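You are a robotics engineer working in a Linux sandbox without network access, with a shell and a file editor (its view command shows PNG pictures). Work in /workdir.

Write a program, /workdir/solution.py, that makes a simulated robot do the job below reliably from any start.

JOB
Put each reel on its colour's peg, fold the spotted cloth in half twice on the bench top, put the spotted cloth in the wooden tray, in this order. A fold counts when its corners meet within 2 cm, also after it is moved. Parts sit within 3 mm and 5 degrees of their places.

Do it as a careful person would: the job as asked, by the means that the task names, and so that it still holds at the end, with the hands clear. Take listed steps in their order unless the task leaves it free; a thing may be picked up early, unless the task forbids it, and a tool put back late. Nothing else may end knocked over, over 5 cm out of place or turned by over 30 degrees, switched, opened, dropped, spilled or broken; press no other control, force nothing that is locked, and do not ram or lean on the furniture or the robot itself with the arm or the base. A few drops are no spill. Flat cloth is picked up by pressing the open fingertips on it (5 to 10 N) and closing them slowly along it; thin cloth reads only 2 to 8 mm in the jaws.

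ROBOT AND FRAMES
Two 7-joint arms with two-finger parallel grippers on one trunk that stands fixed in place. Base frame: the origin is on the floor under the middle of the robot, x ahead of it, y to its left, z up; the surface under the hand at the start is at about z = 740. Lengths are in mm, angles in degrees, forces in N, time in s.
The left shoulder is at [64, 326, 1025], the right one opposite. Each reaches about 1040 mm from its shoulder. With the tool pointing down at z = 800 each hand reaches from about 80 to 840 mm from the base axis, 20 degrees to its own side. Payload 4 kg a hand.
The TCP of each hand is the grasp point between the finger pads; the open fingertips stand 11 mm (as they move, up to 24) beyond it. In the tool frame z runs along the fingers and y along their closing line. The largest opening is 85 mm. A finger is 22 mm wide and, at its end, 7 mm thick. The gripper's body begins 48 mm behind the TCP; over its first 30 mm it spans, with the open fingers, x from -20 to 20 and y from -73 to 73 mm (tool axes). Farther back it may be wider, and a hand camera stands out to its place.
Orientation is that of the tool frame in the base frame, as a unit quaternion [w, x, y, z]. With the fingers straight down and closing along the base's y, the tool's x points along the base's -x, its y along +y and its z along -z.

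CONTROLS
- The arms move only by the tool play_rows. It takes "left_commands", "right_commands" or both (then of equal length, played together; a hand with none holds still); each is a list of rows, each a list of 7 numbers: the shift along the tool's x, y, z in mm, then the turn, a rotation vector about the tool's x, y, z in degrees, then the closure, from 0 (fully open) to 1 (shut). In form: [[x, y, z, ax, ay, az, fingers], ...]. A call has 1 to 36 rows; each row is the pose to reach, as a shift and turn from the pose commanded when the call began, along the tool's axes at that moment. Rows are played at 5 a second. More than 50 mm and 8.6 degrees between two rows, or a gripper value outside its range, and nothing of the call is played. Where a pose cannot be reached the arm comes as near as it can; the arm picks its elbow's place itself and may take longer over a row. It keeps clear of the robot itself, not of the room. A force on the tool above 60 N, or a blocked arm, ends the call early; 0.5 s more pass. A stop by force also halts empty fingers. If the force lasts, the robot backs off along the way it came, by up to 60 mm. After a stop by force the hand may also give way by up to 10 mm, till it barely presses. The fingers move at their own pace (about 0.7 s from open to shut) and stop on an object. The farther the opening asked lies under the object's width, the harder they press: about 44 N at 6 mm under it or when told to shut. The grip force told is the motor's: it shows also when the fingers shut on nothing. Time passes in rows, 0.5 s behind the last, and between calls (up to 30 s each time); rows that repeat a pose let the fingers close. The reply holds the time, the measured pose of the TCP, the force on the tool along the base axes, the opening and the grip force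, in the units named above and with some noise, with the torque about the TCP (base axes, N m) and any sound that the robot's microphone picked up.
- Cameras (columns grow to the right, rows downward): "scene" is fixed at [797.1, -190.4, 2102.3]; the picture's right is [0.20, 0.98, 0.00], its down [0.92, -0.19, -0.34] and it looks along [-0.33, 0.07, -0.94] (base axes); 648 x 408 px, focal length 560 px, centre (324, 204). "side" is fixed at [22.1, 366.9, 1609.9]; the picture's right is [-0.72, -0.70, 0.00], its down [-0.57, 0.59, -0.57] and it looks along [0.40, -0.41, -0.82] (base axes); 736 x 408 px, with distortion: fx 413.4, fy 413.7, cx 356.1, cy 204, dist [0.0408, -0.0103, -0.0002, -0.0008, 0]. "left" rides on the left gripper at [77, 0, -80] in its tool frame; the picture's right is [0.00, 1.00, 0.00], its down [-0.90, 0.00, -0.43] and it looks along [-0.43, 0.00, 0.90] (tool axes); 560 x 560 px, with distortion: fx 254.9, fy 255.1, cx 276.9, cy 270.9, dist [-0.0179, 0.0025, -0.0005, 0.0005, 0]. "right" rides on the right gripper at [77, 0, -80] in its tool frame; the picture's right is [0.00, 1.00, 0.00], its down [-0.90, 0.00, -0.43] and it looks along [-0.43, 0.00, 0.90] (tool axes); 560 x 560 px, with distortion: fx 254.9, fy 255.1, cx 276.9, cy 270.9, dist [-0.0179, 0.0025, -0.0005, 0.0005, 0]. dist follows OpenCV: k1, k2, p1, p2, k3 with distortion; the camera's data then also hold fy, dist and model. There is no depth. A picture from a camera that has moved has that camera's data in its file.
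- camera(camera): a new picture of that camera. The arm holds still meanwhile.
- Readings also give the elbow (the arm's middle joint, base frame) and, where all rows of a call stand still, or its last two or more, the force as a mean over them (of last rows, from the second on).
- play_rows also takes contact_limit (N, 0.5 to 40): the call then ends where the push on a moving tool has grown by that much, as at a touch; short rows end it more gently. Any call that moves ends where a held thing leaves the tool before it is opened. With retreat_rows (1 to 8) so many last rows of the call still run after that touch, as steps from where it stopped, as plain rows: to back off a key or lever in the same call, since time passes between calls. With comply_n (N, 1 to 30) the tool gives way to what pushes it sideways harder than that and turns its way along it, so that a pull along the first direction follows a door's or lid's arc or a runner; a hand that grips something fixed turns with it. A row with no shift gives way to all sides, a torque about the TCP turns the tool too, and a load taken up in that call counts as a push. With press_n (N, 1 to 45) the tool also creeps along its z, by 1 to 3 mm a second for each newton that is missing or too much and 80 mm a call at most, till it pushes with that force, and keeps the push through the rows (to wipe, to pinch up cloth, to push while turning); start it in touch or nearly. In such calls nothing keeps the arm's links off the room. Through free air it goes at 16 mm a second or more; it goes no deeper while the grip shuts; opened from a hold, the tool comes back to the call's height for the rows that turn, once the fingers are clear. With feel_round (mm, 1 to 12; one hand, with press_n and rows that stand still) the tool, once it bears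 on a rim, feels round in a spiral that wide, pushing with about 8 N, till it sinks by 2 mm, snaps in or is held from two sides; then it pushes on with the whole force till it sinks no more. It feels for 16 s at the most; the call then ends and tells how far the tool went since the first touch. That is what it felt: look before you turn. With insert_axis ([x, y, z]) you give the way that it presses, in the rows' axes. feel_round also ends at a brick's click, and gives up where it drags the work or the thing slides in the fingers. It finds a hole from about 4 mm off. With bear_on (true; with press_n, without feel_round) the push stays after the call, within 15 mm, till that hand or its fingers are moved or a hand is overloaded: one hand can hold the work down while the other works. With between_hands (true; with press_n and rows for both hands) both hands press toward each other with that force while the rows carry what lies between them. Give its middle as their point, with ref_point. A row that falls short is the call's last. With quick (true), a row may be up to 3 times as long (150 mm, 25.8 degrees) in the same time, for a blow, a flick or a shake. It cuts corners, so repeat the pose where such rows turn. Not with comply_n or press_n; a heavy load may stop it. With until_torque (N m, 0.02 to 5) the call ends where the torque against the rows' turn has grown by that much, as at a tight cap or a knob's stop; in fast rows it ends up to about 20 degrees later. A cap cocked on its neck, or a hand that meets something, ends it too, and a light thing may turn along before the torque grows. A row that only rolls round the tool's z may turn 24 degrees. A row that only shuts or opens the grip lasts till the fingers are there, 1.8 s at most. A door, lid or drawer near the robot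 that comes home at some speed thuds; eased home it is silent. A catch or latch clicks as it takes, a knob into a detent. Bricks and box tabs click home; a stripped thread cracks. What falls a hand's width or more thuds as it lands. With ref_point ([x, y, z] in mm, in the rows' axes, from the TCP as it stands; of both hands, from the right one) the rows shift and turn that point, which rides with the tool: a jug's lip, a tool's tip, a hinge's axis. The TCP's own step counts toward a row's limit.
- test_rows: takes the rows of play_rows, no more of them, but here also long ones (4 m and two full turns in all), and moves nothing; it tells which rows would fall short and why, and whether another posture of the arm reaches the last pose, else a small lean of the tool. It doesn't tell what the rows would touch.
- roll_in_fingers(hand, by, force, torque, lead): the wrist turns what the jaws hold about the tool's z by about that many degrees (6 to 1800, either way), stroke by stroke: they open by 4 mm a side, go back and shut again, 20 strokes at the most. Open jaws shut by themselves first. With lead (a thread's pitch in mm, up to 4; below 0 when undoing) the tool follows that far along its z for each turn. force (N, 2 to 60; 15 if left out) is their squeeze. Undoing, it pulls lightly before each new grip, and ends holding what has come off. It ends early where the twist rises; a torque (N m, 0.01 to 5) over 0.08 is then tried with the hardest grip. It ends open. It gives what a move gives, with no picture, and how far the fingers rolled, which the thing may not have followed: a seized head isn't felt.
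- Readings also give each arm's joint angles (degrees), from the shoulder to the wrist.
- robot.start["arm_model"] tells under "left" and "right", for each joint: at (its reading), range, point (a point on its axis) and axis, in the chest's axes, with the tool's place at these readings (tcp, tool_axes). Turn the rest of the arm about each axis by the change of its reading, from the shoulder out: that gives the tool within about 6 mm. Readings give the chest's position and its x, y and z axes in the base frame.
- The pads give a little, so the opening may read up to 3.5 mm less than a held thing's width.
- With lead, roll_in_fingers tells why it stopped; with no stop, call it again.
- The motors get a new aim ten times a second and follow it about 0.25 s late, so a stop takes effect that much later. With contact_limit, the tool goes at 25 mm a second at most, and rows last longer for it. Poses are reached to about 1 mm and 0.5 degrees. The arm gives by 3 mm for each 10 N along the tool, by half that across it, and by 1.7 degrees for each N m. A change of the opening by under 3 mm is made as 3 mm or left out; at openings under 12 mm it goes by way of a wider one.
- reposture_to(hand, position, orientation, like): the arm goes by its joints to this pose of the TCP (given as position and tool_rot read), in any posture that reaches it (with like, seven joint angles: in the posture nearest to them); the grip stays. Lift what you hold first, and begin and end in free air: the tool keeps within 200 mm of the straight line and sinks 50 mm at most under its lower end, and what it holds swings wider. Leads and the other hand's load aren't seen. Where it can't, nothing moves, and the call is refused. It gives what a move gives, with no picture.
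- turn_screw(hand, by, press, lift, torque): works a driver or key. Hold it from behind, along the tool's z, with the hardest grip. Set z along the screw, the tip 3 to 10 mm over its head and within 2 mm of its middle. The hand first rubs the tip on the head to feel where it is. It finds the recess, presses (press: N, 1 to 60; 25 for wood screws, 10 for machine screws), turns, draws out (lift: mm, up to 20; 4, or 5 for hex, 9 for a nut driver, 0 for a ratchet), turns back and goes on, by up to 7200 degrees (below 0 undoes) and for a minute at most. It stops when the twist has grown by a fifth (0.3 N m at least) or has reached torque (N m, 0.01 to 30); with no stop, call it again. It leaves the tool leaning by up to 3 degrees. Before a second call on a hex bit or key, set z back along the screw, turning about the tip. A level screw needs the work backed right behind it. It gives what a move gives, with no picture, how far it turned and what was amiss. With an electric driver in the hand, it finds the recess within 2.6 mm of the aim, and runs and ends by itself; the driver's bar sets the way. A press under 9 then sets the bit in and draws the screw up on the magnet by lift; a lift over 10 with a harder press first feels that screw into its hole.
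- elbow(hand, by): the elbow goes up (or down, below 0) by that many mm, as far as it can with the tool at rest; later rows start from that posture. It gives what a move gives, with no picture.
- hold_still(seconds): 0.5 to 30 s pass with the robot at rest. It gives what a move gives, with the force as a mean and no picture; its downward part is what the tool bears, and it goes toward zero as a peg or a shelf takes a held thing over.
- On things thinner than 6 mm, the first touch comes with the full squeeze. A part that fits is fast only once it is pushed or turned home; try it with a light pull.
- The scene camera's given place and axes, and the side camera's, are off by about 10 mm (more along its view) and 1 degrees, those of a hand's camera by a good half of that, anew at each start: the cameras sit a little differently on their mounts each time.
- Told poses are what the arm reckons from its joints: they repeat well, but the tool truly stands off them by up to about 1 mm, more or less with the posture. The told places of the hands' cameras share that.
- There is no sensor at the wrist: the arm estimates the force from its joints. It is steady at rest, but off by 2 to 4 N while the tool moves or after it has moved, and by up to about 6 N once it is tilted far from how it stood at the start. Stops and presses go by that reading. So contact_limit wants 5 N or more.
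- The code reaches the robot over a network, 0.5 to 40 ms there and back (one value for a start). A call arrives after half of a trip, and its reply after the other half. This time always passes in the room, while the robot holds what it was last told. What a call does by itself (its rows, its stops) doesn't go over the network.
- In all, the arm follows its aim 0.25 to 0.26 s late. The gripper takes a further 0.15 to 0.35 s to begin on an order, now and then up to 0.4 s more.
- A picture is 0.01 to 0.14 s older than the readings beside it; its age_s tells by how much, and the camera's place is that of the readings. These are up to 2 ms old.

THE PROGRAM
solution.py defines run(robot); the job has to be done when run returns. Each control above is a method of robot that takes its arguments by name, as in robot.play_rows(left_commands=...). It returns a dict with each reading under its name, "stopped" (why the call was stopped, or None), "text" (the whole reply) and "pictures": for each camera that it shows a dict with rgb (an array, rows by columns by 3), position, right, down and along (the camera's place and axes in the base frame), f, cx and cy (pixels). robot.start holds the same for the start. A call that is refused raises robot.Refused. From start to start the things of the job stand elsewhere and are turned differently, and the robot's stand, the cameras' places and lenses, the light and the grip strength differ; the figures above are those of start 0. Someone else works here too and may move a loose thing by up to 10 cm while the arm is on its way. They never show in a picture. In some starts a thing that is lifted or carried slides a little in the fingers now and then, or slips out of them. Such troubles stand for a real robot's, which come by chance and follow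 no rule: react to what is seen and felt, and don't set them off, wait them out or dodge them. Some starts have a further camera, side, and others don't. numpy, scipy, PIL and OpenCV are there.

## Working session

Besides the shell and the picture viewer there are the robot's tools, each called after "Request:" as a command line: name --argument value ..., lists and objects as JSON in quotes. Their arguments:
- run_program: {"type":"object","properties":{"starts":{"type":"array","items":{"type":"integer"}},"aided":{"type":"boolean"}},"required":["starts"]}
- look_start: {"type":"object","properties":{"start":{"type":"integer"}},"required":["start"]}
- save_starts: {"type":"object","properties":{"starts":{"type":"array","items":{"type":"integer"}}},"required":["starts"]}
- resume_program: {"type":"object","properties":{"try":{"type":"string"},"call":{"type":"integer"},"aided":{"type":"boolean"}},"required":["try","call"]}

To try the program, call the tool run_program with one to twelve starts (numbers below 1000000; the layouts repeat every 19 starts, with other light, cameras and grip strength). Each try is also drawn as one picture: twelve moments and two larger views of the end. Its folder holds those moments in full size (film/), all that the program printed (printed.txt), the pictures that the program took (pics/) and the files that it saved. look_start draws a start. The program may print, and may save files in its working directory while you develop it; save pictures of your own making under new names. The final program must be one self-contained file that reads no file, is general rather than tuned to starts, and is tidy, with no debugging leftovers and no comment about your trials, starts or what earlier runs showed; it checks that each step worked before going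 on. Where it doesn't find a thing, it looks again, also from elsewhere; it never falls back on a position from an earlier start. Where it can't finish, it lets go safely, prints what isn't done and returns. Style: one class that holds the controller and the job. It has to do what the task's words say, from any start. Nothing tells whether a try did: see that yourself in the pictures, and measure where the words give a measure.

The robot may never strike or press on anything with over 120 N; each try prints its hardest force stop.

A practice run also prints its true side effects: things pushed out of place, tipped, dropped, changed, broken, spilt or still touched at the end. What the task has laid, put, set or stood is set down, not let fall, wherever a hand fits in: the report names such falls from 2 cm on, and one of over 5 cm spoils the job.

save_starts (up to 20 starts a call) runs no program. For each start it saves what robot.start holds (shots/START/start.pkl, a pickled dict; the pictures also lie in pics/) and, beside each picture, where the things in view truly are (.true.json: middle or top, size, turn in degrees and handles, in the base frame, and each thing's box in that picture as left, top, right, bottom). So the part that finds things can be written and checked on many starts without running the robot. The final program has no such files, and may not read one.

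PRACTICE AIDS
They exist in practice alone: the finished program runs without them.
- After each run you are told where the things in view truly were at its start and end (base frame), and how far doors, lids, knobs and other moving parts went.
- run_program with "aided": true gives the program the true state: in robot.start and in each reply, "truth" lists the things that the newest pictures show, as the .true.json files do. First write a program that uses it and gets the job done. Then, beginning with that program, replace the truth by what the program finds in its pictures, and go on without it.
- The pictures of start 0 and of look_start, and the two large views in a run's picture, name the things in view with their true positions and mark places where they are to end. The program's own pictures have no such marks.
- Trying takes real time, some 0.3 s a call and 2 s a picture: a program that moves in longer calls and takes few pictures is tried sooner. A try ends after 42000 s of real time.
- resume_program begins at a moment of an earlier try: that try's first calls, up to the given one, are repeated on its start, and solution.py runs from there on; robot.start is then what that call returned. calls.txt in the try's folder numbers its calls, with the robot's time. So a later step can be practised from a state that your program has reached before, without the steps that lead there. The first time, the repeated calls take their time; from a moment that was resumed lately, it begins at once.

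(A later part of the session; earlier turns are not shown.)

```bash
cd /workdir; cat src/c_sight.py src/d_parts.py src/e_survey.py
```

```text
    # ------------------------------------------------------------------ cameras

    def snap(self, hand):
        view = dict(self.robot.camera(camera=hand)["pictures"][hand], hand=hand)
        view["valid"] = self.clear_of_fingers(view, *self.measured(hand), self.width(hand))
        return view

    def clear_of_fingers(self, view, tcp, axes, opening):
        hidden = np.zeros(view["rgb"].shape[:2], np.uint8)
        inner, tip = opening / 2 - 7, np.interp(opening, *FINGER_REACH) + 5
        edges = ((inner, tip), (inner + 22, tip), (95, -45), (inner - 2, -25))
        for side in (-1, 1):
            finger = np.array([[x, side * y, z] for x in (-17, 17) for y, z in edges])
            pixels = self.project(view, tcp + finger @ axes.T).round().astype(np.int32)
            cv2.fillConvexPoly(hidden, cv2.convexHull(pixels), 1)
        hidden[np.flatnonzero(hidden.any(1))[0] + 130:] = 1
        hidden[[0, 1]] = hidden[:, [0, 1, -2, -1]] = 1
        return hidden == 0

    def look_from(self, hand, target):
        self.go({hand: target}, settle=2)
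        return self.snap(hand)

    def lens(self, view):
        """The camera's place and axes, with the error of its mount taken out."""
        shift, turn = np.split(self.mount[view["hand"]], 2)
        axes = np.array([view["right"], view["down"], view["along"]])
        return view["position"] + shift @ axes, Rotation.from_rotvec(turn, degrees=True).as_matrix() @ axes

    def project(self, view, points):
        place, axes = self.lens(view)
        seen = (points - place) @ axes.T
        x, y = (np.clip(seen[..., i] / np.maximum(seen[..., 2], 1e-3), -2, 2) for i in range(2))
        k1, k2, p1, p2, _ = view["dist"]
        r2 = x * x + y * y
        bend = 1 + k1 * r2 + k2 * r2 * r2
        return np.stack([view["cx"] + view["f"] * (x * bend + 2 * p1 * x * y + p2 * (r2 + 2 * x * x)),
                         view["cy"] + view["fy"] * (y * bend + 2 * p2 * x * y + p1 * (r2 + 2 * y * y))], axis=-1)

    def rays(self, view, pixels):
        matrix = np.array([[view["f"], 0, view["cx"]], [0, view["fy"], view["cy"]], [0, 0, 1]])
        ideal = cv2.undistortPoints(np.array(pixels, float).reshape(-1, 1, 2), matrix, np.array(view["dist"]))[:, 0]
        return unit(np.c_[ideal, np.ones(len(ideal))] @ self.lens(view)[1])

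    def on_level(self, view, pixels, z):
        place, rays = self.lens(view)[0], self.rays(view, pixels)
        return place + rays * ((z - place[2]) / rays[:, 2:])

    def colours_at(self, view, points):
        """The colours seen at a grid of points, and which of them are in view and clear of the fingers."""
        u, v = np.moveaxis(self.project(view, points).astype(np.float32), -1, 0)
        rgb = cv2.remap(view["rgb"].astype(np.float32), u, v, cv2.INTER_LINEAR, borderMode=cv2.BORDER_REPLICATE)
        return rgb, cv2.remap(view["valid"].astype(np.uint8), u, v, cv2.INTER_NEAREST) > 0

    def plan(self, view, middle, half, z):
        """The view as seen from straight above, a pixel a millimetre: its points, colours and valid pixels."""
        x, y = np.mgrid[-half:half, -half:half]
        points = np.stack([x + middle[0], y + middle[1], np.full(x.shape, z)], axis=-1)
        return points, *self.colours_at(view, points)

    def calibrate(self, views):
        """Find how the hand cameras sit on their mounts, from the cloth's spots seen from several sides."""
        known = max((v["spots"] for v in views), key=len)
        tracks = []
        for view in views:
            match = match_spots(known, view["spots"], least=25)
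            if match:
                places = np.c_[view["spots"][match[3], :2], np.full(len(match[3]), CLOTH_Z)]
                tracks.append((view, match[2], self.project(view, places)))
        if min(sum(view["hand"] == hand for view, _, _ in tracks) for hand in HANDS) < 3:
            return False
        spot = np.concatenate([track[1] for track in tracks])

        def scatter(mounts):
            self.mount = dict(zip(HANDS, np.split(mounts, 2)))
            places = np.concatenate([self.on_level(view, pixels, CLOTH_Z)[:, :2] for view, _, pixels in tracks])
            means = np.stack([np.bincount(spot, c)[spot] for c in places.T], axis=1) / np.bincount(spot)[spot, None]
            return np.r_[(places - means).ravel(), mounts * np.tile([0.05] * 3 + [0.5] * 3, 2)]

        mounts = least_squares(scatter, np.zeros(12)).x
        mounts = least_squares(scatter, mounts, loss="cauchy", f_scale=0.3).x
        self.dbg = np.median(np.abs(scatter(mounts)))
        return np.median(np.abs(scatter(mounts))) < 0.6

    # ------------------------------------------------------------------ seeing the cloth

    def find_spots(self, view, middle, half, z=CLOTH_Z):
        """The cloth's spots as x, y and radius; the radius of a brown one is negative."""
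        points, rgb, valid = self.plan(view, middle, half, z)
        if valid.sum() < 1000:
            return np.zeros((0, 3))
        tint = blueness(rgb)
        light = rgb.sum(2)
        ground = valid & (light > np.percentile(light[valid], 50))
        tint -= np.percentile(tint[ground], 75)
        spots = []
        for sign, limit in ((-1, 0.3), (1, 0.35)):
            labels, _ = ndimage.label((sign * tint > limit) | ~valid)
            for index, box in enumerate(ndimage.find_objects(labels), 1):
                blob = labels[box] == index
                if 30 < blob.sum() < 1100 and valid[box][blob].all():
                    places = points[box][blob][:, :2]
                    short, long = np.sqrt(np.linalg.eigvalsh(np.cov(places.T)))
                    if long < 2.2 * short and 4 * np.pi * short * long < 1.15 * blob.sum():
                        spots.append([*places.mean(0), sign * np.sqrt(blob.sum() / np.pi)])
        if len(spots) < 4:
            return np.zeros((0, 3))
        spots = np.array(spots)
        tree = cKDTree(spots[:, :2])
        _, groups = connected_components(tree.sparse_distance_matrix(tree, 48.0))
        return spots[groups == np.bincount(groups).argmax()]

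    def outline(self, view, spots, z=CLOTH_Z):
        """The points of the cloth's outline around some of its spots, as far as it is in view."""
        points, rgb, valid = self.plan(view, spots[:, :2].mean(0), 320, z)
        tint = blueness(rgb)
        hull = cv2.convexHull((spots[:, 1::-1] - points[0, 0, 1::-1]).round().astype(np.int32))
        core = cv2.fillConvexPoly(np.zeros(tint.shape, np.uint8), hull, 1) > 0
        away = ndimage.distance_transform_edt(~core)
        tint -= np.percentile(tint[core & valid], 65)
        plain = ndimage.binary_erosion(valid & (tint > -0.24) & (tint < 0.16), iterations=4)
        cloth = local_level(tint, plain & (away < 6), 25)
        wood = local_level(tint, plain & (away > 40) & (away < 70), 35)
        mask = (tint > (cloth + np.minimum(wood, cloth - 0.05)) / 2) & (tint < 0.3) & (away < 45) | core
        mask = ndimage.binary_opening(ndimage.binary_fill_holes(mask | ~valid & (away < 45)), iterations=2)
        contours, _ = cv2.findContours(mask.astype(np.uint8), cv2.RETR_EXTERNAL, cv2.CHAIN_APPROX_NONE)
        columns, rows = max(contours, key=cv2.contourArea)[:, 0].T
        clear = ndimage.binary_erosion(valid & (away < 45), iterations=4)[rows, columns]
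        return points[rows[clear], columns[clear]]

    def corner_of(self, outline, near, directions):
        """Where the two edges meet that leave a corner in about these directions; None if they aren't seen."""
        inward = unit(directions.sum(0))
        outline = outline[np.linalg.norm(outline - near, axis=1) < 70]
        if len(outline) < 40:
            return None
        tip = outline[np.argmin(outline @ inward)]
        distance = np.linalg.norm(outline - tip, axis=1)
        side = np.argmax((outline - tip) @ directions.T, axis=1)
        edges = [outline[(distance > 4) & (distance < 28) & (side == k)] for k in range(2)]
        if min(map(len, edges)) < 15:
            return None
        origins, lines = map(np.array, zip(*map(fitted_line, edges)))
        if np.abs(np.sum(lines * directions, axis=1)).min() < 0.85:
            return None
        return meeting_point(origins, lines)[0] - 0.7 * inward

    def corner_from(self, views, outlines, near, directions):
        """A corner of the cloth in space, where the views' lines of sight to it meet; NaN if they don't."""
        found = [(self.lens(view)[0], self.corner_of(outline, near, directions)) for view, outline in zip(views, outlines)]
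        found = np.array([pair for pair in found if pair[1] is not None])
        while len(found) >= 3:
            corner, misses = meeting_point(found[:, 0], unit(found[:, 1] - found[:, 0]))
            if misses.max() < 2.5:
                return corner
            found = np.delete(found, misses.argmax(), axis=0)
        return np.full(3, np.nan)

    def learn_cloth(self, views):
        """The flat cloth's spots, outline and corners (near left, near right, far right, far left); or None."""
        for view in views:
            view["spots"] = self.find_spots(view, self.cloth_middle, 300)
        views = [view for view in views if len(view["spots"]) > 25]
        spots = max((view["spots"] for view in views), key=len)
        outlines = [self.outline(view, view["spots"]) for view in views]
        ahead = heading(wrap(cv2.minAreaRect(spots[:, :2].astype(np.float32))[2], 90))
        corners = []
        for a, b in ((-1, 1), (-1, -1), (1, -1), (1, 1)):
            sides = np.array([a * ahead, b * across(ahead)])
            near = at_height(spots[np.argmax(spots[:, :2] @ sides.sum(0)[:2])], CLOTH_Z) + 12 * sides.sum(0)
            corners.append(at_height(self.corner_from(views, outlines, near, -sides), CLOTH_Z))
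        corners = whole_corners(np.array(corners))
        return None if corners is None else Cloth(spots, np.concatenate(outlines), corners)

    # ------------------------------------------------------------------ seeing the reels and the stand

    def maps(self, view):
        if "maps" not in view:
            view["maps"] = colour_maps(view["rgb"].astype(np.float32), view["valid"])
        return view["maps"]

    def agreement(self, shape, views, places, turns):
        """For each pose of a shape: the score of its surface in the views, and the best score it could have."""
        points = places[:, None] + shape[:, :3] @ turns.transpose(0, 2, 1)
        normals = shape[:, 3:6] @ turns.transpose(0, 2, 1)
        area, channel, gain, cost = shape[:, 6:].T
        score, most = np.zeros((2, len(places)))
        for view in views:
            u, v = np.moveaxis(self.project(view, points).astype(np.float32), -1, 0)
            seen = cv2.remap(view["valid"].astype(np.uint8), u, v, cv2.INTER_NEAREST)
            weight = area * seen * np.sum(normals * unit(self.lens(view)[0] - places)[:, None], axis=2).clip(0)
            values = cv2.remap(self.maps(view), u, v, cv2.INTER_LINEAR)[:, np.arange(len(shape)), channel.astype(int)]
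            score += np.sum(weight * (gain * values - cost), axis=1)
            most += weight @ (gain - cost).clip(0)
        return score, most

    def fit(self, shape, views, place, turn, spread, rounds=12):
        """Shift and turn a shape till it agrees best with the views; spread is in mm and degrees, base axes."""
        rng = np.random.default_rng(0)
        mean, covariance = np.zeros(6), np.diag(np.square(spread))
        for _ in range(rounds):
            tries = np.r_[[mean], rng.multivariate_normal(mean, covariance, 119)]
            turns = Rotation.from_rotvec(tries[:, 3:], degrees=True) * turn
            score, most = self.agreement(shape, views, place + tries[:, :3], turns.as_matrix())
            best = tries[np.argsort(-score)[:16]]
            covariance = 0.25 * covariance + 0.75 * (best - mean).T @ (best - mean) / len(best)
            mean = best.mean(0)
        place, turn = place + mean[:3], Rotation.from_rotvec(mean[3:], degrees=True) * turn
        score, most = self.agreement(shape, views, place[None], turn.as_matrix()[None])
        return Part(place, turn, score[0], score[0] / max(most[0], 300))

    def likely_places(self, views, channel, middle, half, z):
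        """Where on a level the views agree on a patch of a colour of about a reel's size."""
        x, y = np.mgrid[-half:half:2, -half:half:2]
        points = np.stack([x + middle[0], y + middle[1], np.full(x.shape, z)], axis=-1)
        votes = np.zeros(x.shape)
        for view in views:
            u, v = np.moveaxis(self.project(view, points).astype(np.float32), -1, 0)
            colour = cv2.remap(self.maps(view)[..., channel] * view["valid"], u, v, cv2.INTER_LINEAR)
            votes += (blurred(colour, 4) - 2.6 * blurred(colour, 14)).clip(0)
        places = []
        while len(places) < 3 and votes.max() > 0.08:
            places.append(points[np.unravel_index(votes.argmax(), votes.shape)])
            votes[np.linalg.norm(points - places[-1], axis=2) < 30] = 0
        return places

    def best_fit(self, shape, views, guesses, spread, keep=2):
        """Fit a shape from the most promising of some poses."""
        places, turns = zip(*guesses)
        score, _ = self.agreement(shape, views, np.array(places), np.array([t.as_matrix() for t in turns]))
        fits = [self.fit(shape, views, places[k], turns[k], spread, 16) for k in np.argsort(-score)[:keep]]
        return max(fits, key=lambda part: part.score)

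    def find_stand(self, views, middle):
        """The stand, upright or tipped, with its x from the first colour's peg to the last one's; or None."""
        spots = [self.likely_places(views, k, middle, 400, DISC_Z) for k in range(4)]
        guesses = []
        for k, n in combinations(range(4), 2):
            for a, b in product(spots[k], spots[n]):
                if abs(np.linalg.norm(b - a) - (n - k) * PEG_PITCH) < 14:
                    for roll in (0, -90, 90):
                        turn = Rotation.from_euler("ZX", [bearing(b - a), roll], degrees=True)
                        place = (a + b) / 2 + (2 - (k + n) / 2) * PEG_PITCH * unit(b - a)
                        guesses.append((place + bool(roll) * (8 * Z - 10 * turn.apply(Z)), turn))
        if not guesses:
            return None
        stand = self.best_fit(stand_shape(), views, guesses, [4, 4, 4, 6, 2, 2], keep=3)
        return stand if stand.fit > 0.2 else None

    def without_stand(self, view):
        """The view with the discs and pegs blanked, since they have the reels' colours."""
        self.maps(view)
        hidden = np.zeros(view["valid"].shape, np.uint8)
        for k, (radius, top) in product(range(5), ((21, 0), (6, PEG_LENGTH + 2))):
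            points = [[(k - 2) * PEG_PITCH, 0, z] + radius * heading(a) for z in (0, top) for a in range(0, 360, 20)]
            pixels = self.project(view, self.stand.place + self.stand.turn.apply(points))
            cv2.fillConvexPoly(hidden, cv2.convexHull(pixels.round().astype(np.int32)), 1)
        return dict(view, valid=view["valid"] & (hidden == 0))

    def settled(self, colour, views, reel):
        """Refit a reel that nearly stands or lies on the bench or the board as doing so exactly."""
        axis = reel.turn.apply(Z) * np.sign(reel.turn.apply(Z)[2])
        if axis[2] > np.cos(np.radians(20)):
            axis, height, spin = Z, REEL_LENGTH / 2, 0
        elif axis[2] < np.sin(np.radians(11)):
            axis, height, spin = flat(axis), REEL_RADIUS, 3
        else:
            return reel._replace(turn=standing_on(axis))
        z = min((BENCH_Z + height, BOARD_Z + height), key=lambda z: abs(z - reel.place[2] - 1))
        place = at_height(reel.place, z) if abs(z - reel.place[2]) < 6 else reel.place
        return self.fit(reel_shape(colour), views, place, standing_on(axis), [2, 2, 0, 0, 0, spin], 10)

    def plausible(self, views, reel):
        """Whether a fitted reel matches the views, at a height where it can rest, with pale wood around it."""
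        halo = ring(34, 0, 24, Z, 1000, DARK, -1, -1)
        pale, _ = self.agreement(halo, views, at_height(reel.place, BENCH_Z)[None], np.eye(3)[None])
        seen, _ = self.agreement(halo * ([1] * 8 + [0, 1]), views, at_height(reel.place, BENCH_Z)[None], np.eye(3)[None])
        return reel.fit > 0.28 and BENCH_Z + 8 < reel.place[2] < BENCH_Z + 70 and pale[0] > 0.6 * max(seen[0], 900)

    def find_reel(self, colour, views, middle, half):
        """A loose reel, standing or lying, with its z along the bore; or None."""
        shape, reels = reel_shape(colour), []
        turns = [Rotation.identity(), *(standing_on(heading(a)) for a in range(0, 180, 20))]
        shifts = [np.array(s) for s in product((-10, -5, 0, 5, 10), (-10, -5, 0, 5, 10), (-6, 0, 7))]
        for place in self.likely_places(views, COLOURS.index(colour), middle, half, BENCH_Z + 21):
            for some in (turns[:1], turns[1:]):
                guesses = [(place + shift, turn) for shift in shifts for turn in some]
                reels.append(self.best_fit(shape, views, guesses, [3, 3, 3, 7, 7, 7], keep=1))
        reels = [reel for reel in reels if self.plausible(views, reel)]
        return self.settled(colour, views, max(reels, key=lambda reel: reel.fit * reel.score)) if reels else None

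    def find_tray(self, views, middle):
        """The tray's rim, with its x along its longer sides; or None."""
        turns = [Rotation.from_euler("z", yaw, degrees=True) for yaw in (-20, 0, 20)]
        guesses = [(at_height(middle + [x, y, 0], TRAY_Z), turn)
                   for x, y in product(range(-210, 211, 15), repeat=2) for turn in turns]
        tray = self.best_fit(tray_shape(), views, guesses, [8, 8, 0, 0, 0, 6])
        return tray if tray.fit > 0.45 else None

    # ------------------------------------------------------------------ getting to know the bench

    def park(self, hand):
        """Take a hand up and out to its own side."""
        side = SIDE[hand]
        start = self.here(hand)
        up = pose(at_height(start, max(start[2], BENCH_Z + 200)), *start[3:6])
        aside = pose([400, self.cloth_middle[1] + side * 420, BENCH_Z + 250], side * 90)
        self.go({hand: [self.within_reach(hand, up), self.within_reach(hand, aside)]})

    def find_cloth(self):
        """Set both arms up over the bench and look for the cloth's middle."""
        for hand in HANDS:
            self.reposture(hand, self.viewpoint(hand, (420, 330 * SIDE[hand]), 420, 60 * SIDE[hand]))
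        for hand, point in (("right", (480, -230)), ("right", (480, -480)), ("left", (480, 100)), ("left", (480, 400))):
            view = self.look_from(hand, self.viewpoint(hand, point, 430, 60 * SIDE[hand]))
            spots = self.find_spots(view, point, 420)
            if len(spots) > 25:
                return at_height((spots.min(0) + spots.max(0)) / 2, CLOTH_Z)
        raise self.Trouble("the spotted cloth is nowhere to be seen")

    def study_cloth(self):
        """Look at the flat cloth from all sides with both hands: this calibrates the cameras and measures it."""
        for attempt in range(3):
            self.cloth_middle = self.find_cloth()
            views = []
            for hand in ("right", "left"):
                for yaw, pitch, height, x, y in CLOTH_VIEWS:
                    point = self.cloth_middle + [x, y * SIDE[hand], 0]
                    target = self.viewpoint(hand, point, height + 15 * attempt, yaw * SIDE[hand], pitch)
                    views.append(self.look_from(hand, target))
                    views[-1]["spots"] = self.find_spots(views[-1], self.cloth_middle, 330)
                if hand == "right":
                    self.park(hand)
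            self.cloth = self.calibrate(views) and self.learn_cloth(views)
            if self.cloth:
                self.cloth_middle = self.cloth.corners.mean(0)
                return
        raise self.Trouble("the cloth could not be measured")
```

```bash
cd /workdir; cat src/f_reels.py; cat dev/dbg.py dev/x_fold.py dev/x_reels.py dev/off.py dev/t3.py; ls runs | tail -5
```

```text
    # ------------------------------------------------------------------ the reels

    def seat(self, colour):
        """The middle of a reel that sits on its peg."""
        return self.stand.place + self.stand.turn.apply([(COLOURS.index(colour) - 2) * PEG_PITCH, 0, REEL_LENGTH / 2])

    def views_around(self, point, height, yaws=(270, 180, 90), pitch=14):
        if abs(self.here("left")[3] - yaws[0]) > abs(self.here("left")[3] - yaws[-1]):
            yaws = yaws[::-1]
        self.rise("left")
        return [self.look_from("left", self.viewpoint("left", point, height, yaw, pitch)) for yaw in yaws]

    def rise(self, hand, z=CARRY_Z):
        start = self.here(hand)
        if start[2] < z - 5:
            self.go({hand: moved(start, Z * (z - start[2]))})

    def locate_stand(self):
        for offset in ((-30, 300), (0, 450), (150, 300), (-150, 300), (0, -400)):
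            middle = self.cloth_middle + [*offset, 0]
            self.stand = self.find_stand(self.views_around(middle, 330, (240, 120), 5), middle)
            if self.stand:
                return
        raise self.Trouble("the reel stand is nowhere to be seen")

    def is_seated(self, colour, views):
        shape = reel_shape(colour)
        reel = self.fit(shape[shape[:, 2] > 5], views, self.seat(colour), self.stand.turn, [1, 1, 0.5, 0, 0, 0], 4)
        return reel.fit > 0.4 and np.linalg.norm(reel.place - self.seat(colour)) < 5

    def survey_stand(self):
        """Note the stand's pose and which reels sit on their pegs. Gives the views."""
        views = self.views_around(self.stand.place + 55 * Y, 250)
        self.seated = [colour for colour in COLOURS if self.is_seated(colour, views)]
        if not self.seated:
            self.stand = self.find_stand(views, self.stand.place) or self.stand
        empty = [colour for colour in COLOURS if colour not in self.seated]
        if len(empty) > 2:
            self.stand = self.fit(stand_shape(empty), views, self.stand.place, self.stand.turn, [2, 2, 2, 4, 1, 1], 16)
        return views

    def survey_reels(self):
        """Note where the reels are that don't sit on their pegs."""
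        views = [self.without_stand(view) for view in self.survey_stand()]
        self.reels = {colour: self.find_reel(colour, views, self.stand.place + 70 * Y, 260)
                      for colour in COLOURS if colour not in self.seated}

    def clearance(self, target, ignored=None):
        """How far the gripper at a pose keeps from the bench, the board, the pegs and the reels."""
        points = target[:3] + hand_surface(target[6]) @ attitude(*target[3:6]).T
        local = self.stand.turn.inv().apply(points - self.stand.place)
        over_board = np.all(np.abs(points[:, :2] - self.stand.place[:2] - [0, 40]) < [145, 90], axis=1)
        gaps = [4 + points[:, 2] - np.where(over_board, BOARD_Z, BENCH_Z),
                np.linalg.norm((np.abs(local - [0, 0, -7]) - [120, 20, 7]).clip(0), axis=1)]
        bodies = [(reel.place, reel.turn, REEL_RADIUS) for colour, reel in self.reels.items() if reel and colour != ignored]
        bodies += [(self.seat(colour), self.stand.turn, REEL_RADIUS if colour in self.seated else 4) for colour in COLOURS]
        for place, turn, radius in bodies:
            local = turn.inv().apply(points - place)
            gaps.append(np.hypot((np.linalg.norm(local[:, :2], axis=1) - radius).clip(0),
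                                 (np.abs(local[:, 2]) - REEL_LENGTH / 2).clip(0)))
        return min(gap.min() for gap in gaps)

    def comfortable(self, hand, target):
        """Whether the arm is neither cramped nor stretched at a pose and above it."""
        lengths = [np.linalg.norm(self.stretch(hand, moved(target, Z * z))) for z in (0, 90)]
        return 268 < min(lengths) and max(lengths) < 720

    def best_pose(self, choices, ignored=None):
        """Of (pose, drawback) pairs, the left hand's reachable pose with the best clearance less drawback."""
        rated = [(min(self.clearance(target, ignored), 12) - drawback, target)
                 for target, drawback in choices if self.comfortable("left", target)]
        for rating, target in sorted(rated, key=lambda pair: -pair[0])[:8]:
            if self.clearance(target, ignored) > 1 and self.can_reach({"left": [moved(target, Z * 90), target]}):
                return target
        raise self.Trouble("no room for the hand")

    def grip_for(self, colour):
        """A standing reel is taken by its top, a lying one aslant so that it can be turned upright."""
        reel = self.reels[colour]
        axis = reel.turn.apply(Z)
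        if abs(axis[2]) > 0.75:
            yaws = range(-20, 300, 10) if axis[2] > 0.99 else (bearing(axis) + np.array([70, 90, 270, 290])) % 360
            return self.best_pose([(pose(reel.place + 16 * axis, yaw, pitch, opening=46), abs(yaw - 180) / 60 + abs(pitch) / 4)
                                   for yaw in yaws for pitch in (0, -12, 12, -24, 24)], colour)
        yaws = (bearing(axis) + np.array([0, 180]) + 40) % 360 - 40
        return self.best_pose([(corner_pose(reel.place - 11 * Z - 6 * np.sign(pitch) * heading(yaw), yaw, pitch, opening=44), drawback)
                               for yaw in yaws for pitch, drawback in ((32, 0), (-50, 2), (24, 4), (-42, 6))], colour)

    def still_there(self, colour, view):
        reel = self.reels[colour]
        again = self.fit(reel_shape(colour), [self.without_stand(view)], reel.place, reel.turn, [2, 2, 0, 0, 0, 0], 8)
        self.note("again", colour, again)
        return again.fit > 0.3 and np.linalg.norm(again.place - reel.place) < 4

    def pick(self, colour):
        """Grip a reel, and note its place and axis in the tool's frame."""
        grip, reel = self.grip_for(colour), self.reels[colour]
        self.rise("left")
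        self.go({"left": pose(at_height(grip, CARRY_Z), *grip[3:6])})
        if not self.still_there(colour, self.look_from("left", moved(grip, Z * 48, FULL_OPENING))):
            raise self.Trouble(f"the {colour} reel has moved")
        self.go({"left": moved(grip, Z * 42)}, settle=2)
        if self.play({"left": grip}, step=6, contact_limit=10):
            raise self.Trouble(f"the hand met something on its way to the {colour} reel")
        self.go({"left": moved(grip, opening=24)}, settle=1)
        if not self.holds_reel():
            raise self.Trouble(f"the {colour} reel was missed")
        tcp, axes = self.measured("left")
        self.held = (reel.place - tcp) @ axes * [1, 0, 1], unit(reel.turn.apply(Z) @ axes * [1, 0, 1])

    def holds_reel(self):
        return 25.5 < self.width("left") < 33

    def upright_pose(self, middle, yaw, opening=24):
        """The hand's pose that holds the reel upright with its middle at a point."""
        offset, axis = self.held
        pitch = np.clip(wrap(np.degrees(np.arctan2(axis[0], axis[2])), 180), -54, 34)
        return pose(middle - attitude(yaw, pitch) @ offset, yaw, pitch, opening=opening)

    def carry_reel(self, target):
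        self.rise("left")
        self.go({"left": [pose(at_height(target, CARRY_Z), *target[3:]), target]}, settle=1)
        if not self.holds_reel():
            raise self.Trouble("the reel slipped out of the fingers")

    def release(self, opening=44):
        start = self.here("left")
        self.go({"left": moved(start, opening=opening)}, settle=1)
        self.go({"left": moved(start, Z * 45, opening)}, step=15)

    def stand_up(self, colour):
        """Stand the held reel on a free place of the bench."""
        here = self.here("left")
        choices = []
        for x, y in product((-90, -30, 30, 90, 150), (165, 215)):
            middle = at_height(self.stand.place + [x, y, 0], BENCH_Z + REEL_LENGTH / 2)
            others = [np.linalg.norm(reel.place - middle) for c, reel in self.reels.items() if reel and c != colour]
            if min(others, default=99) > 62 and self.comfortable("left", pose(middle + 16 * Z)):
                way = np.linalg.norm(middle - here[:3]) / 200
                choices += [(self.upright_pose(middle, yaw, 44), way + abs(yaw - here[3]) / 60)
                            for yaw in range(-20, 300, 20)]
        target = moved(self.best_pose(choices, colour), opening=24)
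        self.carry_reel(moved(target, Z * 16))
        self.play({"left": moved(target, Z * -8)}, step=2, contact_limit=6)
        tcp, axes = self.measured("left")
        self.release()
        place = at_height(tcp + axes @ self.held[0], BENCH_Z + REEL_LENGTH / 2)
        self.reels[colour] = Part(place, Rotation.identity(), 0, 0)

    def set_on_peg(self, colour):
        """Lower the held reel onto its peg. Where it meets the peg's tip, lift it and try a little to the side."""
        row = bearing(self.stand.turn.apply(X))
        choices = [(self.upright_pose(self.seat(colour), (row + yaw + 40) % 360 - 40, 40), abs(yaw - 180) / 60)
                   for yaw in (0, 20, 140, 160, 180, 200, 220)]
        target = moved(self.best_pose(choices, colour), opening=24)
        self.carry_reel(moved(target, Z * (PEG_LENGTH + 5)))
        self.note("carried", colour, self.held)
        for k, shift in enumerate(PEG_SEARCH):
            trial = moved(target, attitude(target[3]) @ [shift.real, shift.imag, 0])
            self.go({"left": pose(at_height(trial, self.here("left")[2]), *trial[3:])}, settle=1)
            stop = self.play({"left": moved(trial, Z * -7)}, step=2.5, contact_limit=6)
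            if not stop or not self.holds_reel():
                break
            if self.here("left")[2] < target[2] + PEG_LENGTH / 2:
                self.note("inserted", colour, (k, self.here("left")[:3] - target[:3]))
                self.release(40)
                self.seated.append(colour)
                del self.reels[colour]
                return
            self.go({"left": moved(self.here("left"), Z * 4)})
        raise self.Trouble(f"the {colour} reel does not go onto its peg")

    def put_reel(self, colour):
        try:
            self.pick(colour)
            if abs(self.reels[colour].turn.apply(Z)[2]) > 0.99:
                self.set_on_peg(colour)
            else:
                self.stand_up(colour)
        except self.Trouble:
            if self.aim["left"][6] < 30 and self.holds_reel():
                self.stand_up(colour)
            raise

    def right_stand(self):
        """Take a stand that lies on its side by its middle peg, and turn it up onto the place where its base was."""
        axis = self.stand.turn.apply(Z)
        peg, base = self.stand.place + 18 * axis, self.stand.place - 14 * axis
        yaw = (bearing(axis) + 220) % 360 - 40
        grip = corner_pose(peg - 8 * Z - 3 * heading(yaw), yaw, 34, opening=22)
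        self.rise("left")
        self.go({"left": [pose(at_height(grip, CARRY_Z), *grip[3:]), moved(grip, Z * 42)]}, settle=2)
        if self.play({"left": grip}, step=6, contact_limit=10):
            raise self.Trouble("the hand met something on its way to the stand")
        self.go({"left": moved(grip, opening=0)}, settle=1)
        tcp, axes = self.measured("left")
        way = []
        for angle in np.radians(np.linspace(0, 88, 9)):
            point = at_height(peg + (base - peg) * np.sin(angle), BOARD_Z + 10 + 20 * np.cos(angle) + 32 * np.sin(angle))
            pitch = grip[4] - np.degrees(angle)
            way.append(pose(point - attitude(yaw, pitch) @ ((peg - tcp) @ axes), yaw, pitch, opening=0))
        self.go({"left": way}, step=6, turn=5)
        self.play({"left": moved(way[-1], Z * -14)}, step=2, contact_limit=6)
        self.release(22)

    def nudge_stand(self):
        """Push a stand that rides on a rail of its frame toward its low side, so that it drops in."""
        row, axis = self.stand.turn.apply([X, Z])
        push = across(row) * np.sign(across(row) @ axis)
        start = tip_pose(at_height(self.stand.place - 38 * push, BOARD_Z + 9), bearing(push) % 360, opening=70)
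        self.rise("left")
        self.go({"left": [pose(at_height(start, CARRY_Z), *start[3:]), moved(start, Z * 30)]}, settle=1)
        if not self.play({"left": start}, step=6, contact_limit=10):
            self.play({"left": moved(start, 17 * push)}, step=2, contact_limit=10)
        self.go({"left": moved(start, Z * 60)}, step=15)

    def draw_cloth_clear(self):
        """Slide the cloth along its diagonal, away from the stand."""
        corner = min(self.cloth.corners, key=lambda corner: np.linalg.norm(corner - self.stand.place))
        way = unit(self.cloth_middle - corner)
        start = tip_pose(at_height(self.cloth_middle + 130 * way, BENCH_Z), bearing(way), opening=60)
        self.park("left")
        self.go({"right": [moved(start, Z * 120), moved(start, Z * 22)]})
        self.touch_down({"right": start})
        self.play({"right": moved(self.here("right"), 48 * way)}, step=4, press_n=7)
        self.go({"right": moved(self.here("right"), Z * 100)}, step=20)
        self.park("right")

    def seat_stand(self):
        """A stand that is out of its frame is put back, once the cloth is out from under it."""
        for attempt in range(4):
            self.survey_stand()
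            lean = np.degrees(np.arccos(self.stand.turn.apply(Z)[2]))
            self.note("lean", lean)
            if lean < 4:
                return
            if attempt == 0:
                self.draw_cloth_clear()
            elif lean > 45:
                self.right_stand()
            else:
                self.nudge_stand()

    def put_reels(self):
        for _ in range(14):
            try:
                self.survey_reels()
                if not self.reels:
                    return
                found = [colour for colour, reel in self.reels.items() if reel] or self.search_reels()
                for colour in sorted(found, key=lambda colour: self.reels[colour].place[1]):
                    self.put_reel(colour)
            except self.Trouble as trouble:
                print(f"Trying again: {trouble}.")
        raise self.Trouble("not all reels are on their pegs")

    def search_reels(self):
        """Look farther afield for reels that were not seen around the stand. Gives the colours found."""
        for offset in ((0, 220), (0, -150), (220, 50), (-100, 50), (0, -350)):
            middle = self.stand.place + [*offset, 0]
            views = [self.without_stand(view) for view in self.views_around(middle, 230)]
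            self.reels = {colour: self.find_reel(colour, views, middle, 200) for colour in self.reels}
            if any(self.reels.values()):
                return [colour for colour, reel in self.reels.items() if reel]
        raise self.Trouble(f"the {' and '.join(self.reels)} reel is nowhere to be seen")
import pickle, time
np.set_printoptions(precision=1, suppress=True, linewidth=200)
class Dbg(Job):
    "logs pictures and compares with the truth"
    def __init__(s, robot):
        if 'arm_model' not in robot.start: robot.start['arm_model'] = {h: {'point': [0, [60, 330 * SIDE[h], 0]]} for h in HANDS}
        super().__init__(robot); s.T = {}; s.log = []; s.take(robot.start)
    def take(s, r):
        s.now = {t['name'].replace(' waxed thread reel', ''): t for t in r.get('truth') or []}; s.T.update(s.now)
    def snap(s, hand):
        r = s.robot.camera(camera=hand); s.take(r)
        view = dict(r["pictures"][hand], hand=hand); view["valid"] = s.clear_of_fingers(view, *s.measured(hand), s.width(hand))
        s.log.append(dict({k: v for k, v in view.items() if k != 'valid'}, rgb=cv2.imencode('.png', view['rgb'])[1], truth=s.now, tcp=s.measured(hand), width=s.width(hand), clock=s.state['clock']))
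        return view
    def dump(s):
        pickle.dump(dict(log=s.log, mount=s.mount, cloth=tuple(getattr(s, 'cloth', None) or ())), open('log.pkl', 'wb'))
    def err(s, c, part):
        if part is None: return 'NONE'
        if c not in s.T: return str(part.place)
        return f"{part.place - s.T[c]['centre']} {np.degrees(np.arccos(min(1,abs(part.turn.apply(Z)[2])))):.0f}/{s.T[c]['tilt']} {part.fit:.2f}"
class Exp(Dbg):
    def gaps(s):
        C = np.array(s.T['spotted cloth']['own_corners']); d = lambda i, j: int(round(np.linalg.norm(C[i] - C[j])))
        return C, [d(0, 1), d(2, 3), d(0, 3), d(1, 2), d(0, 2), d(1, 3)]
    def note(s, tag, *x):
        if tag == 'close': print(x[0][0], x[1][:2], x[2] and len(x[2][2]), end=' ')
        elif tag == 'hold': print(*x[0], sep='/', end=' ')
        elif tag == 'folds':
            C, g = s.gaps(); i = lambda a: str(a[..., :2].round().astype(int).tolist()).replace(' ', '')
            print('\nF', x[0], g[:2] if x[0] == 1 else g, 't-b', i(C[[0, 3]] - C[[1, 2]]), *(['f-n', i(C[[3, 2]] - C[[0, 1]])] if x[0] == 2 else []), 'err', i(x[1] - C))
def run(robot):
    s = Exp(robot); s.reels = {}
    rng = np.random.default_rng(int(abs(sum(robot.start['pictures']['scene']['position'])) * 10))
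    v = VARIANTS[rng.integers(len(VARIANTS))]; print('VARIANT', v); globals().update(v)
    try:
        s.study_cloth(); s.locate_stand(); s.seat_stand(); s.park('left'); s.locate_tray()
        s.fold_once(); s.fold_again()
        if TRAY: s.lay_in_tray()
        s.measure_fold(s.strip, 2)
        if TRAY: print('DONE', (np.array(s.T['spotted cloth']['own_corners']) - s.T['wooden tray']['centre']).astype(int).tolist())
    except Job.Trouble as e:
        print('TROUBLE', e)
    finally: s.dump()
TRAY = False; VARIANTS = [{}]
class Exp(Dbg):
    def note(s, tag, c, x):
        if tag == 'again': print(c[:3], (x.place - s.reels[c].place)[:2], end=' ')
        elif tag == 'carried':
            s.snap('left'); tcp, A = s.measured('left'); t = s.now.get(c)
            if t: print('hand', (np.array(t['centre']) - tcp) @ A - x[0], t['tilt'], 'seat', (s.seat(c) - s.T['reel stand']['centre'] - s.stand.turn.apply([(COLOURS.index(c) - 2) * PEG_PITCH, 0, 0]))[:2], end=' ')
        else: print('try', x[0], x[1][2].round(1))
    def survey_reels(s):
        super().survey_reels()
        print('survey', s.stand.turn.as_euler('ZYX', degrees=True), round(s.stand.fit, 2), len(s.seated), ' | '.join(c[:3] + ' ' + s.err(c, r) for c, r in s.reels.items() if r is None or c not in s.T or np.linalg.norm(r.place - s.T[c]['centre']) > 2.2))
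def run(robot):
    s = Exp(robot)
    try:
        s.study_cloth(); s.locate_stand(); s.put_reels()
        print('DONE', s.state['clock'])
    except Job.Trouble as e:
        print('TROUBLE', e, [l[:200] for l in s.state['text'].split('\n') if 'row' in l])
    s.dump()
import sys,glob,time; sys.path.insert(0,'/workdir/dev')
from ds import *
exec(''.join(open(f).read() for f in sorted(glob.glob('/workdir/src/*.py'))))
np.set_printoptions(precision=1, suppress=True, linewidth=170)
def job():
    s=Job.__new__(Job); s.mount={h:np.zeros(6) for h in HANDS}; return s
def view_of(r):
    v=dict(r['pic']); h=v['hand']; w,x,y,z=r['state'][h+'_tool_rot']
    v['tcp']=np.array(r['state'][h+'_position']); v['tool']=Rotation.from_quat([x,y,z,w]).as_matrix()
    v['valid']=job().clear_of_fingers(v,v['tcp'],v['tool'],r['state'][h+'_width']); return v
def logs(pat):
    for d in sorted(glob.glob('/workdir/runs/'+pat),key=lambda d:(d.split('/')[-1][:3],int(d.split('start')[1]))):
        try: L=pickle.load(open(d+'/log.pkl','rb'))
        except FileNotFoundError: continue
        s=job(); s.mount=L['mount']
        if L['cloth']: s.cloth=Cloth(*L['cloth']); s.cloth_middle=s.cloth.corners.mean(0)
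        for v in L['log']:
            v['rgb']=cv2.imdecode(v['rgb'],1); v['valid']=s.clear_of_fingers(v,*v['tcp'],v['width'])
        yield int(d.split('start')[1]),s,L['log']
def draw(s,v,P,im=None,col=(255,0,0),r=1):
    im=v['rgb'][:,:,::-1].copy() if im is None else im
    for p in s.project(v,np.atleast_2d(P)): cv2.circle(im,tuple(p.round().astype(int).tolist()),r,col,-1)
    return im
import sys; sys.path.insert(0,'/workdir/dev')
from off import *
from mont import mont
def over(s,v,z,half=190,sc=1.3):
    C=np.array(v['truth']['spotted cloth']['own_corners']); m=np.array(v['truth']['spotted cloth']['centre'])
    P,rgb,valid=s.plan(v,m,half,z); im=cv2.resize((rgb*1.2).clip(0,255).astype(np.uint8)[:,:,::-1],None,fx=sc,fy=sc)
    px=lambda p:tuple(((p[1::-1]-P[0,0,1::-1]+.5)*sc).astype(int).tolist())
    sp=s.find_spots(v,m,330,z); M=match_spots(s.cloth.spots,sp)
    if M:
        for p in s.outline(v,sp[M[3]],z): cv2.circle(im,px(p),0,(0,0,255),-1)
        for p in carried(s.cloth.outline,*M[:2])[::3]: cv2.circle(im,px(p),0,(255,0,0),-1)
        for p in sp[M[3]]: cv2.circle(im,px(p),2,(0,255,0),-1)
    for k,p in enumerate(C): cv2.putText(im,str(k),px(p),0,0.5,(0,0,0),1); cv2.circle(im,px(p),2,(0,0,0),-1)
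    return im
if __name__=='__main__':
    ims=[]
    for n,s,L in logs(sys.argv[1]):
        for i in eval(sys.argv[2]):
            if i<len(L): ims.append(over(s,L[i],CLOTH_Z+3))
        print(n,[(i,v['hand'][0],int(v['tcp'][0][2])) for i,v in enumerate(L)][15:])
    mont(ims,'/workdir/view/a.png',int(sys.argv[3]),1)
036_start0
036_start1
036_start18
036_start3
036_start7
```

```bash
cd /workdir; for d in runs/03[3-6]*; do echo $d; cut -c1-260 $d/printed.txt; done | head -90; ls runs/036_start0; grep -n "" runs/036_start0/calls.txt | sed -n '60,140p' | cut -c1-110
```

```text
runs/033_start10
shut [384.6 149.8 784.4 271.5  34.1  -0.2   0. ] 6.8 [-0.7, 0.2, 1.6] None ([384.0, 134.0, 769.0], 90)
[384.6  94.1 788.5 271.4 -54.    0.    0. ]
up [383.2 150.  819.5 271.6  34.   -0.1   0. ] 6.8 [-1.8, 0.1, 0.0] None ([383.0, 134.0, 804.0], 90)
turn [384.8 135.3 823.5 271.3  12.1  -0.1   0. ] 6.8 [-1.1, -1.5, -1.1] None ([385.0, 126.0, 803.0], 68)
turn [384.8 122.3 826.3 271.8  -9.8   0.1   0. ] 6.8 [-0.9, -0.7, -1.0] None ([385.0, 122.0, 804.0], 46)
turn [385.3 108.1 830.1 271.4 -31.9  -0.2   0. ] 6.8 [-1.3, 0.7, -0.8] None ([385.0, 116.0, 809.0], 24)
turn [384.1  93.1 833.  271.3 -53.9   0.2   0. ] 6.8 [-1.6, 0.9, -0.8] None ([384.0, 109.0, 817.0], 2)
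down [384.1  95.  800.5 271.3 -53.9   0.    0. ] 6.8 [0.6, 0.0, 0.1] None ([384.0, 110.0, 784.0], 2)
set [384.8  94.8 792.8 271.3 -54.4   0.    0. ] 6.8 [-0.8, 0.5, 0.5] stopped in row 7 (left hand): the force on the tool changed by as much as was asked; the commanded pose now lies on the row's line, as far along as the tool got ([384.0, 111.0, 776.0], 1)
free [384.5  94.8 837.6 271.4 -54.3   0.1  22. ] 22.0 [-0.2, 0.4, -0.3] None ([384.0, 110.0, 776.0], 0)
runs/034_start10
lean [  1.    1.2 -90.3] [384.7 125.6 767.1] 0.61 [[384.0, 134.0, 769.0], [385.0, 150.0, 747.0]] [332.0, 105.0, 754.0]
lean [  1.3   0.8 -90.1] [384.5 125.3 766.8] 0.61 [[384.0, 134.0, 769.0], [385.0, 150.0, 747.0]] [355.0, 67.0, 752.0]
lean [ 1.2  0.5 -0.6] [385.3  84.9 767.1] 0.8 [[385.0, 85.0, 776.0], [385.0, 150.0, 747.0]] [355.0, 68.0, 751.0]
DONE 121.0
runs/034_start29
lean [  1.3   0.8 -90.9] [384.3 125.6 768.2] 0.63 [[384.0, 134.0, 769.0], [385.0, 150.0, 747.0]] [332.0, 105.0, 754.0]
lean [  1.4   0.8 -90.1] [384.3 125.7 767.7] 0.62 [[384.0, 134.0, 769.0], [385.0, 150.0, 747.0]] [355.0, 67.0, 751.0]
lean [-0.6  0.3 14.1] [385.1  77.5 767. ] 0.79 [[386.0, 76.0, 775.0], [385.0, 150.0, 747.0]] [353.0, 61.0, 753.0]
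lean [-0.5  0.2 14.4] [384.8  64.2 763.2] 0.8 [[385.0, 63.0, 771.0], [385.0, 150.0, 747.0]] [354.0, 47.0, 752.0]
lean [ 0.   0.1 13.8] [384.6  51.8 760.1] 0.8 [[385.0, 50.0, 768.0], [385.0, 150.0, 747.0]] [351.0, 36.0, 741.0]
lean [ 0.6  0.1 -2.7] [385.1  42.6 755.5] 0.78 [[386.0, 43.0, 763.0], [385.0, 150.0, 747.0]] [349.0, 34.0, 741.0]
DONE 192.8
runs/035_start0
tray [-4.9 -0.5] -0.2 0.62 ends [142.2 160.2] l [ 0.9 -0.3] 24 r [0.2 1. ] 46 2.0/2.4 2.0/2.4 2.0/2.4 2.0/2.4 
F 1 gaps [10, 8] top-bottom [[-7, 7], [-7, 0]] est err [[-2, 1], [-18, -1], [-19, 23], [-2, 3]]
ends [82.  87.3] l [1.6 2.2] 46 r [0.7 0.8] 55 2.8/6.0 2.8/2.4 2.8/2.4 2.8/2.4 tray [-5.  -0.8] -0.0 0.62 
F 2 gaps [8, 3, 29, 23, 30, 22] top-bottom [[-1, 8], [-1, 1]] far-near [[18, -22], [18, -15]] est err [[13, 1], [-14, 39], [20, 15], [-1, 2]]
r [ 3.6 -7.3] 14 4.4 4.0 
F 2 gaps [8, 9, 25, 21, 27, 18] top-bottom [[-7, 3], [-2, -7]] far-near [[24, 0], [19, 10]] est err [[-25, -4], [-118, -143], [59, 78], [-3, 4]]
DONE [[-104, 54, -6], [-97, 51, -4], [-78, 61, -3], [-80, 54, 2]]
runs/035_start1
tray [-2.3 -3.8] -0.2 0.6 ends [143.  159.8] l [0.1 1.3] 22 r [0.1 0.1] 38 2.4/2.4 2.4/2.4 2.4/2.4 2.4/2.4 
F 1 gaps [10, 8] top-bottom [[-7, 7], [-7, 0]] est err [[1, -2], [-12, 0], [-14, 20], [0, 1]]
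ends [82.3 86.9] l [-0.1  1.5] 45 r [-0.  -0.1] 55 3.2/6.0 3.2/3.2 3.2/3.2 3.2/3.2 tray [-2.1 -3.6] -0.3 0.59 
F 2 gaps [16, 11, 42, 38, 50, 28] top-bottom [[-3, 16], [-10, 3]] far-near [[25, -33], [32, -20]] est err [[15, 2], [-74, 79], [52, -13], [2, 1]]
r [ 1.1 -1.5] 16 3.6 3.2 
F 2 gaps [13, 23, 51, 35, 43, 39] top-bottom [[-12, 3], [14, -17]] far-near [[50, 6], [24, 26]] est err [[-109, -69], [-96, -396], [-2, 149], [0, -1]]
DONE [[-104, 45, -6], [-92, 42, -4], [-68, 68, -6], [-54, 51, 1]]
runs/035_start29
tray [-3.8 -1.9] 0.1 0.56 ends [140.1 161.6] l [-0.6 -0.2] 20 r [0.9 0.7] 49 2.4/2.4 2.4/2.4 2.4/2.4 2.4/2.4 
F 1 gaps [9, 8] top-bottom [[-6, 6], [-7, 0]] est err [[-4, 5], [-14, -1], [-14, 23], [-2, 3]]
ends [82.1 87. ] l [-0.5  0.6] 44 r [-0.1 -0.2] 55 2.7/2.7 2.7/2.7 2.7/2.7 2.7/3.2 tray [-3.6 -1.7] -0.1 0.55 
F 2 gaps [7, 7, 15, 21, 18, 17] top-bottom [[6, 4], [-4, 3]] far-near [[9, -10], [19, -9]] est err [[8, 21], [-11, 41], [18, 15], [1, 2]]
r [ 4.4 -7. ] 10 7.1 TROUBLE a move ended early (stopped in row 3 (right hand): the force on the tool passed its limit at 64 N (the readings are from after the stop); the commanded pose is now the measured one) ['stopped in row 3 (right hand): the force on the
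runs/036_start0
VARIANT {}
l [ 0.3 -0.9] 20 r [-1.   0.8] 44 2.4/2.4 2.4/2.4 2.4/2.4 2.4/2.4 
F 1 [9, 7] t-b [[-6,6],[-6,0]] err [[-3,3],[-1,1],[0,-2],[-2,4]]
l [0.8 0.6] 46 r [ 0.8 -0.4] 54 3.6/3.2 3.6/3.2 3.6/3.2 3.6/3.2 
F 2 [20, 28, 23, 8, 28, 26] t-b [[-12,16],[-27,7]] f-n [[-13,-17],[2,-8]] err [[8,5],[-10,12],[-3,4],[16,3]]
runs/036_start1
VARIANT {}
l [-0.3  1.4] 21 r [0.2 0.1] 38 0.0/2.4 TROUBLE the cloth is not in the fingers
runs/036_start18
VARIANT {}
l [0.5 1.2] 32 r [-0.3  0.2] 36 1.6/2.3 1.3/2.3 1.3/2.3 1.3/2.3 
F 1 [14, 14] t-b [[-14,0],[-14,0]] err [[-1,2],[4,11],[3,0],[-1,1]]
l [-0.4  1.6] 45 r [ 0.  -0.1] 54 3.6/2.9 3.6/2.9 3.6/2.9 3.6/2.9 
F 2 [11, 19, 18, 21, 11, 16] t-b [[9,7],[-18,-4]] f-n [[-16,7],[11,18]] err [[5,9],[-5,24],[-1,-2],[-1,2]]
runs/036_start3
VARIANT {}
l [-0.3 -0.3] 26 r [0.1 0.6] 49 1.1/2.2 TROUBLE the cloth is not in the fingers
runs/036_start7
VARIANT {}
l [-0.9  0.4] 25 r [ 0.4 -0.2] 36 2.5/5.0 2.2/2.5 2.2/2.5 2.2/2.5 
F 1 [10, 6] t-b [[-6,8],[-5,0]] err [[0,1],[7,5],[6,-2],[-1,0]]
l [-0.8  0.9] 44 r [ 0.3 -0.1] 53 6.1/6.8 3.6/3.6 3.6/3.6 4.0/3.6 
F 2 [9, 4, 15, 7, 12, 10] t-b [[5,7],[-2,0]] f-n [[-13,-3],[-6,4]] err [[12,-1],[4,2],[13,-1],[2,0]]
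calls.txt
film
film.png
log.pkl
pics
printed.txt
solution.py
60:60 113.3 s play_rows
61:61 114.7 s play_rows
62:62 116.0 s play_rows
63:63 116.9 s play_rows
64:64 120.6 s play_rows
65:65 122.3 s play_rows
66:66 122.3 s camera
67:67 125.8 s play_rows
68:68 125.9 s camera
69:69 129.2 s play_rows
70:70 129.2 s camera
71:71 129.2 s camera
72:72 130.6 s play_rows
73:73 131.9 s play_rows
74:74 133.7 s play_rows
75:75 136.9 s play_rows
76:76 137.7 s play_rows
77:77 140.9 s play_rows
78:78 144.2 s play_rows
79:79 149.2 s play_rows
80:80 150.6 s play_rows
81:81 152.1 s play_rows
82:82 153.4 s play_rows
83:83 156.2 s play_rows
84:84 157.7 s play_rows
85:85 157.7 s camera
86:86 161.2 s play_rows
87:87 161.2 s camera
```

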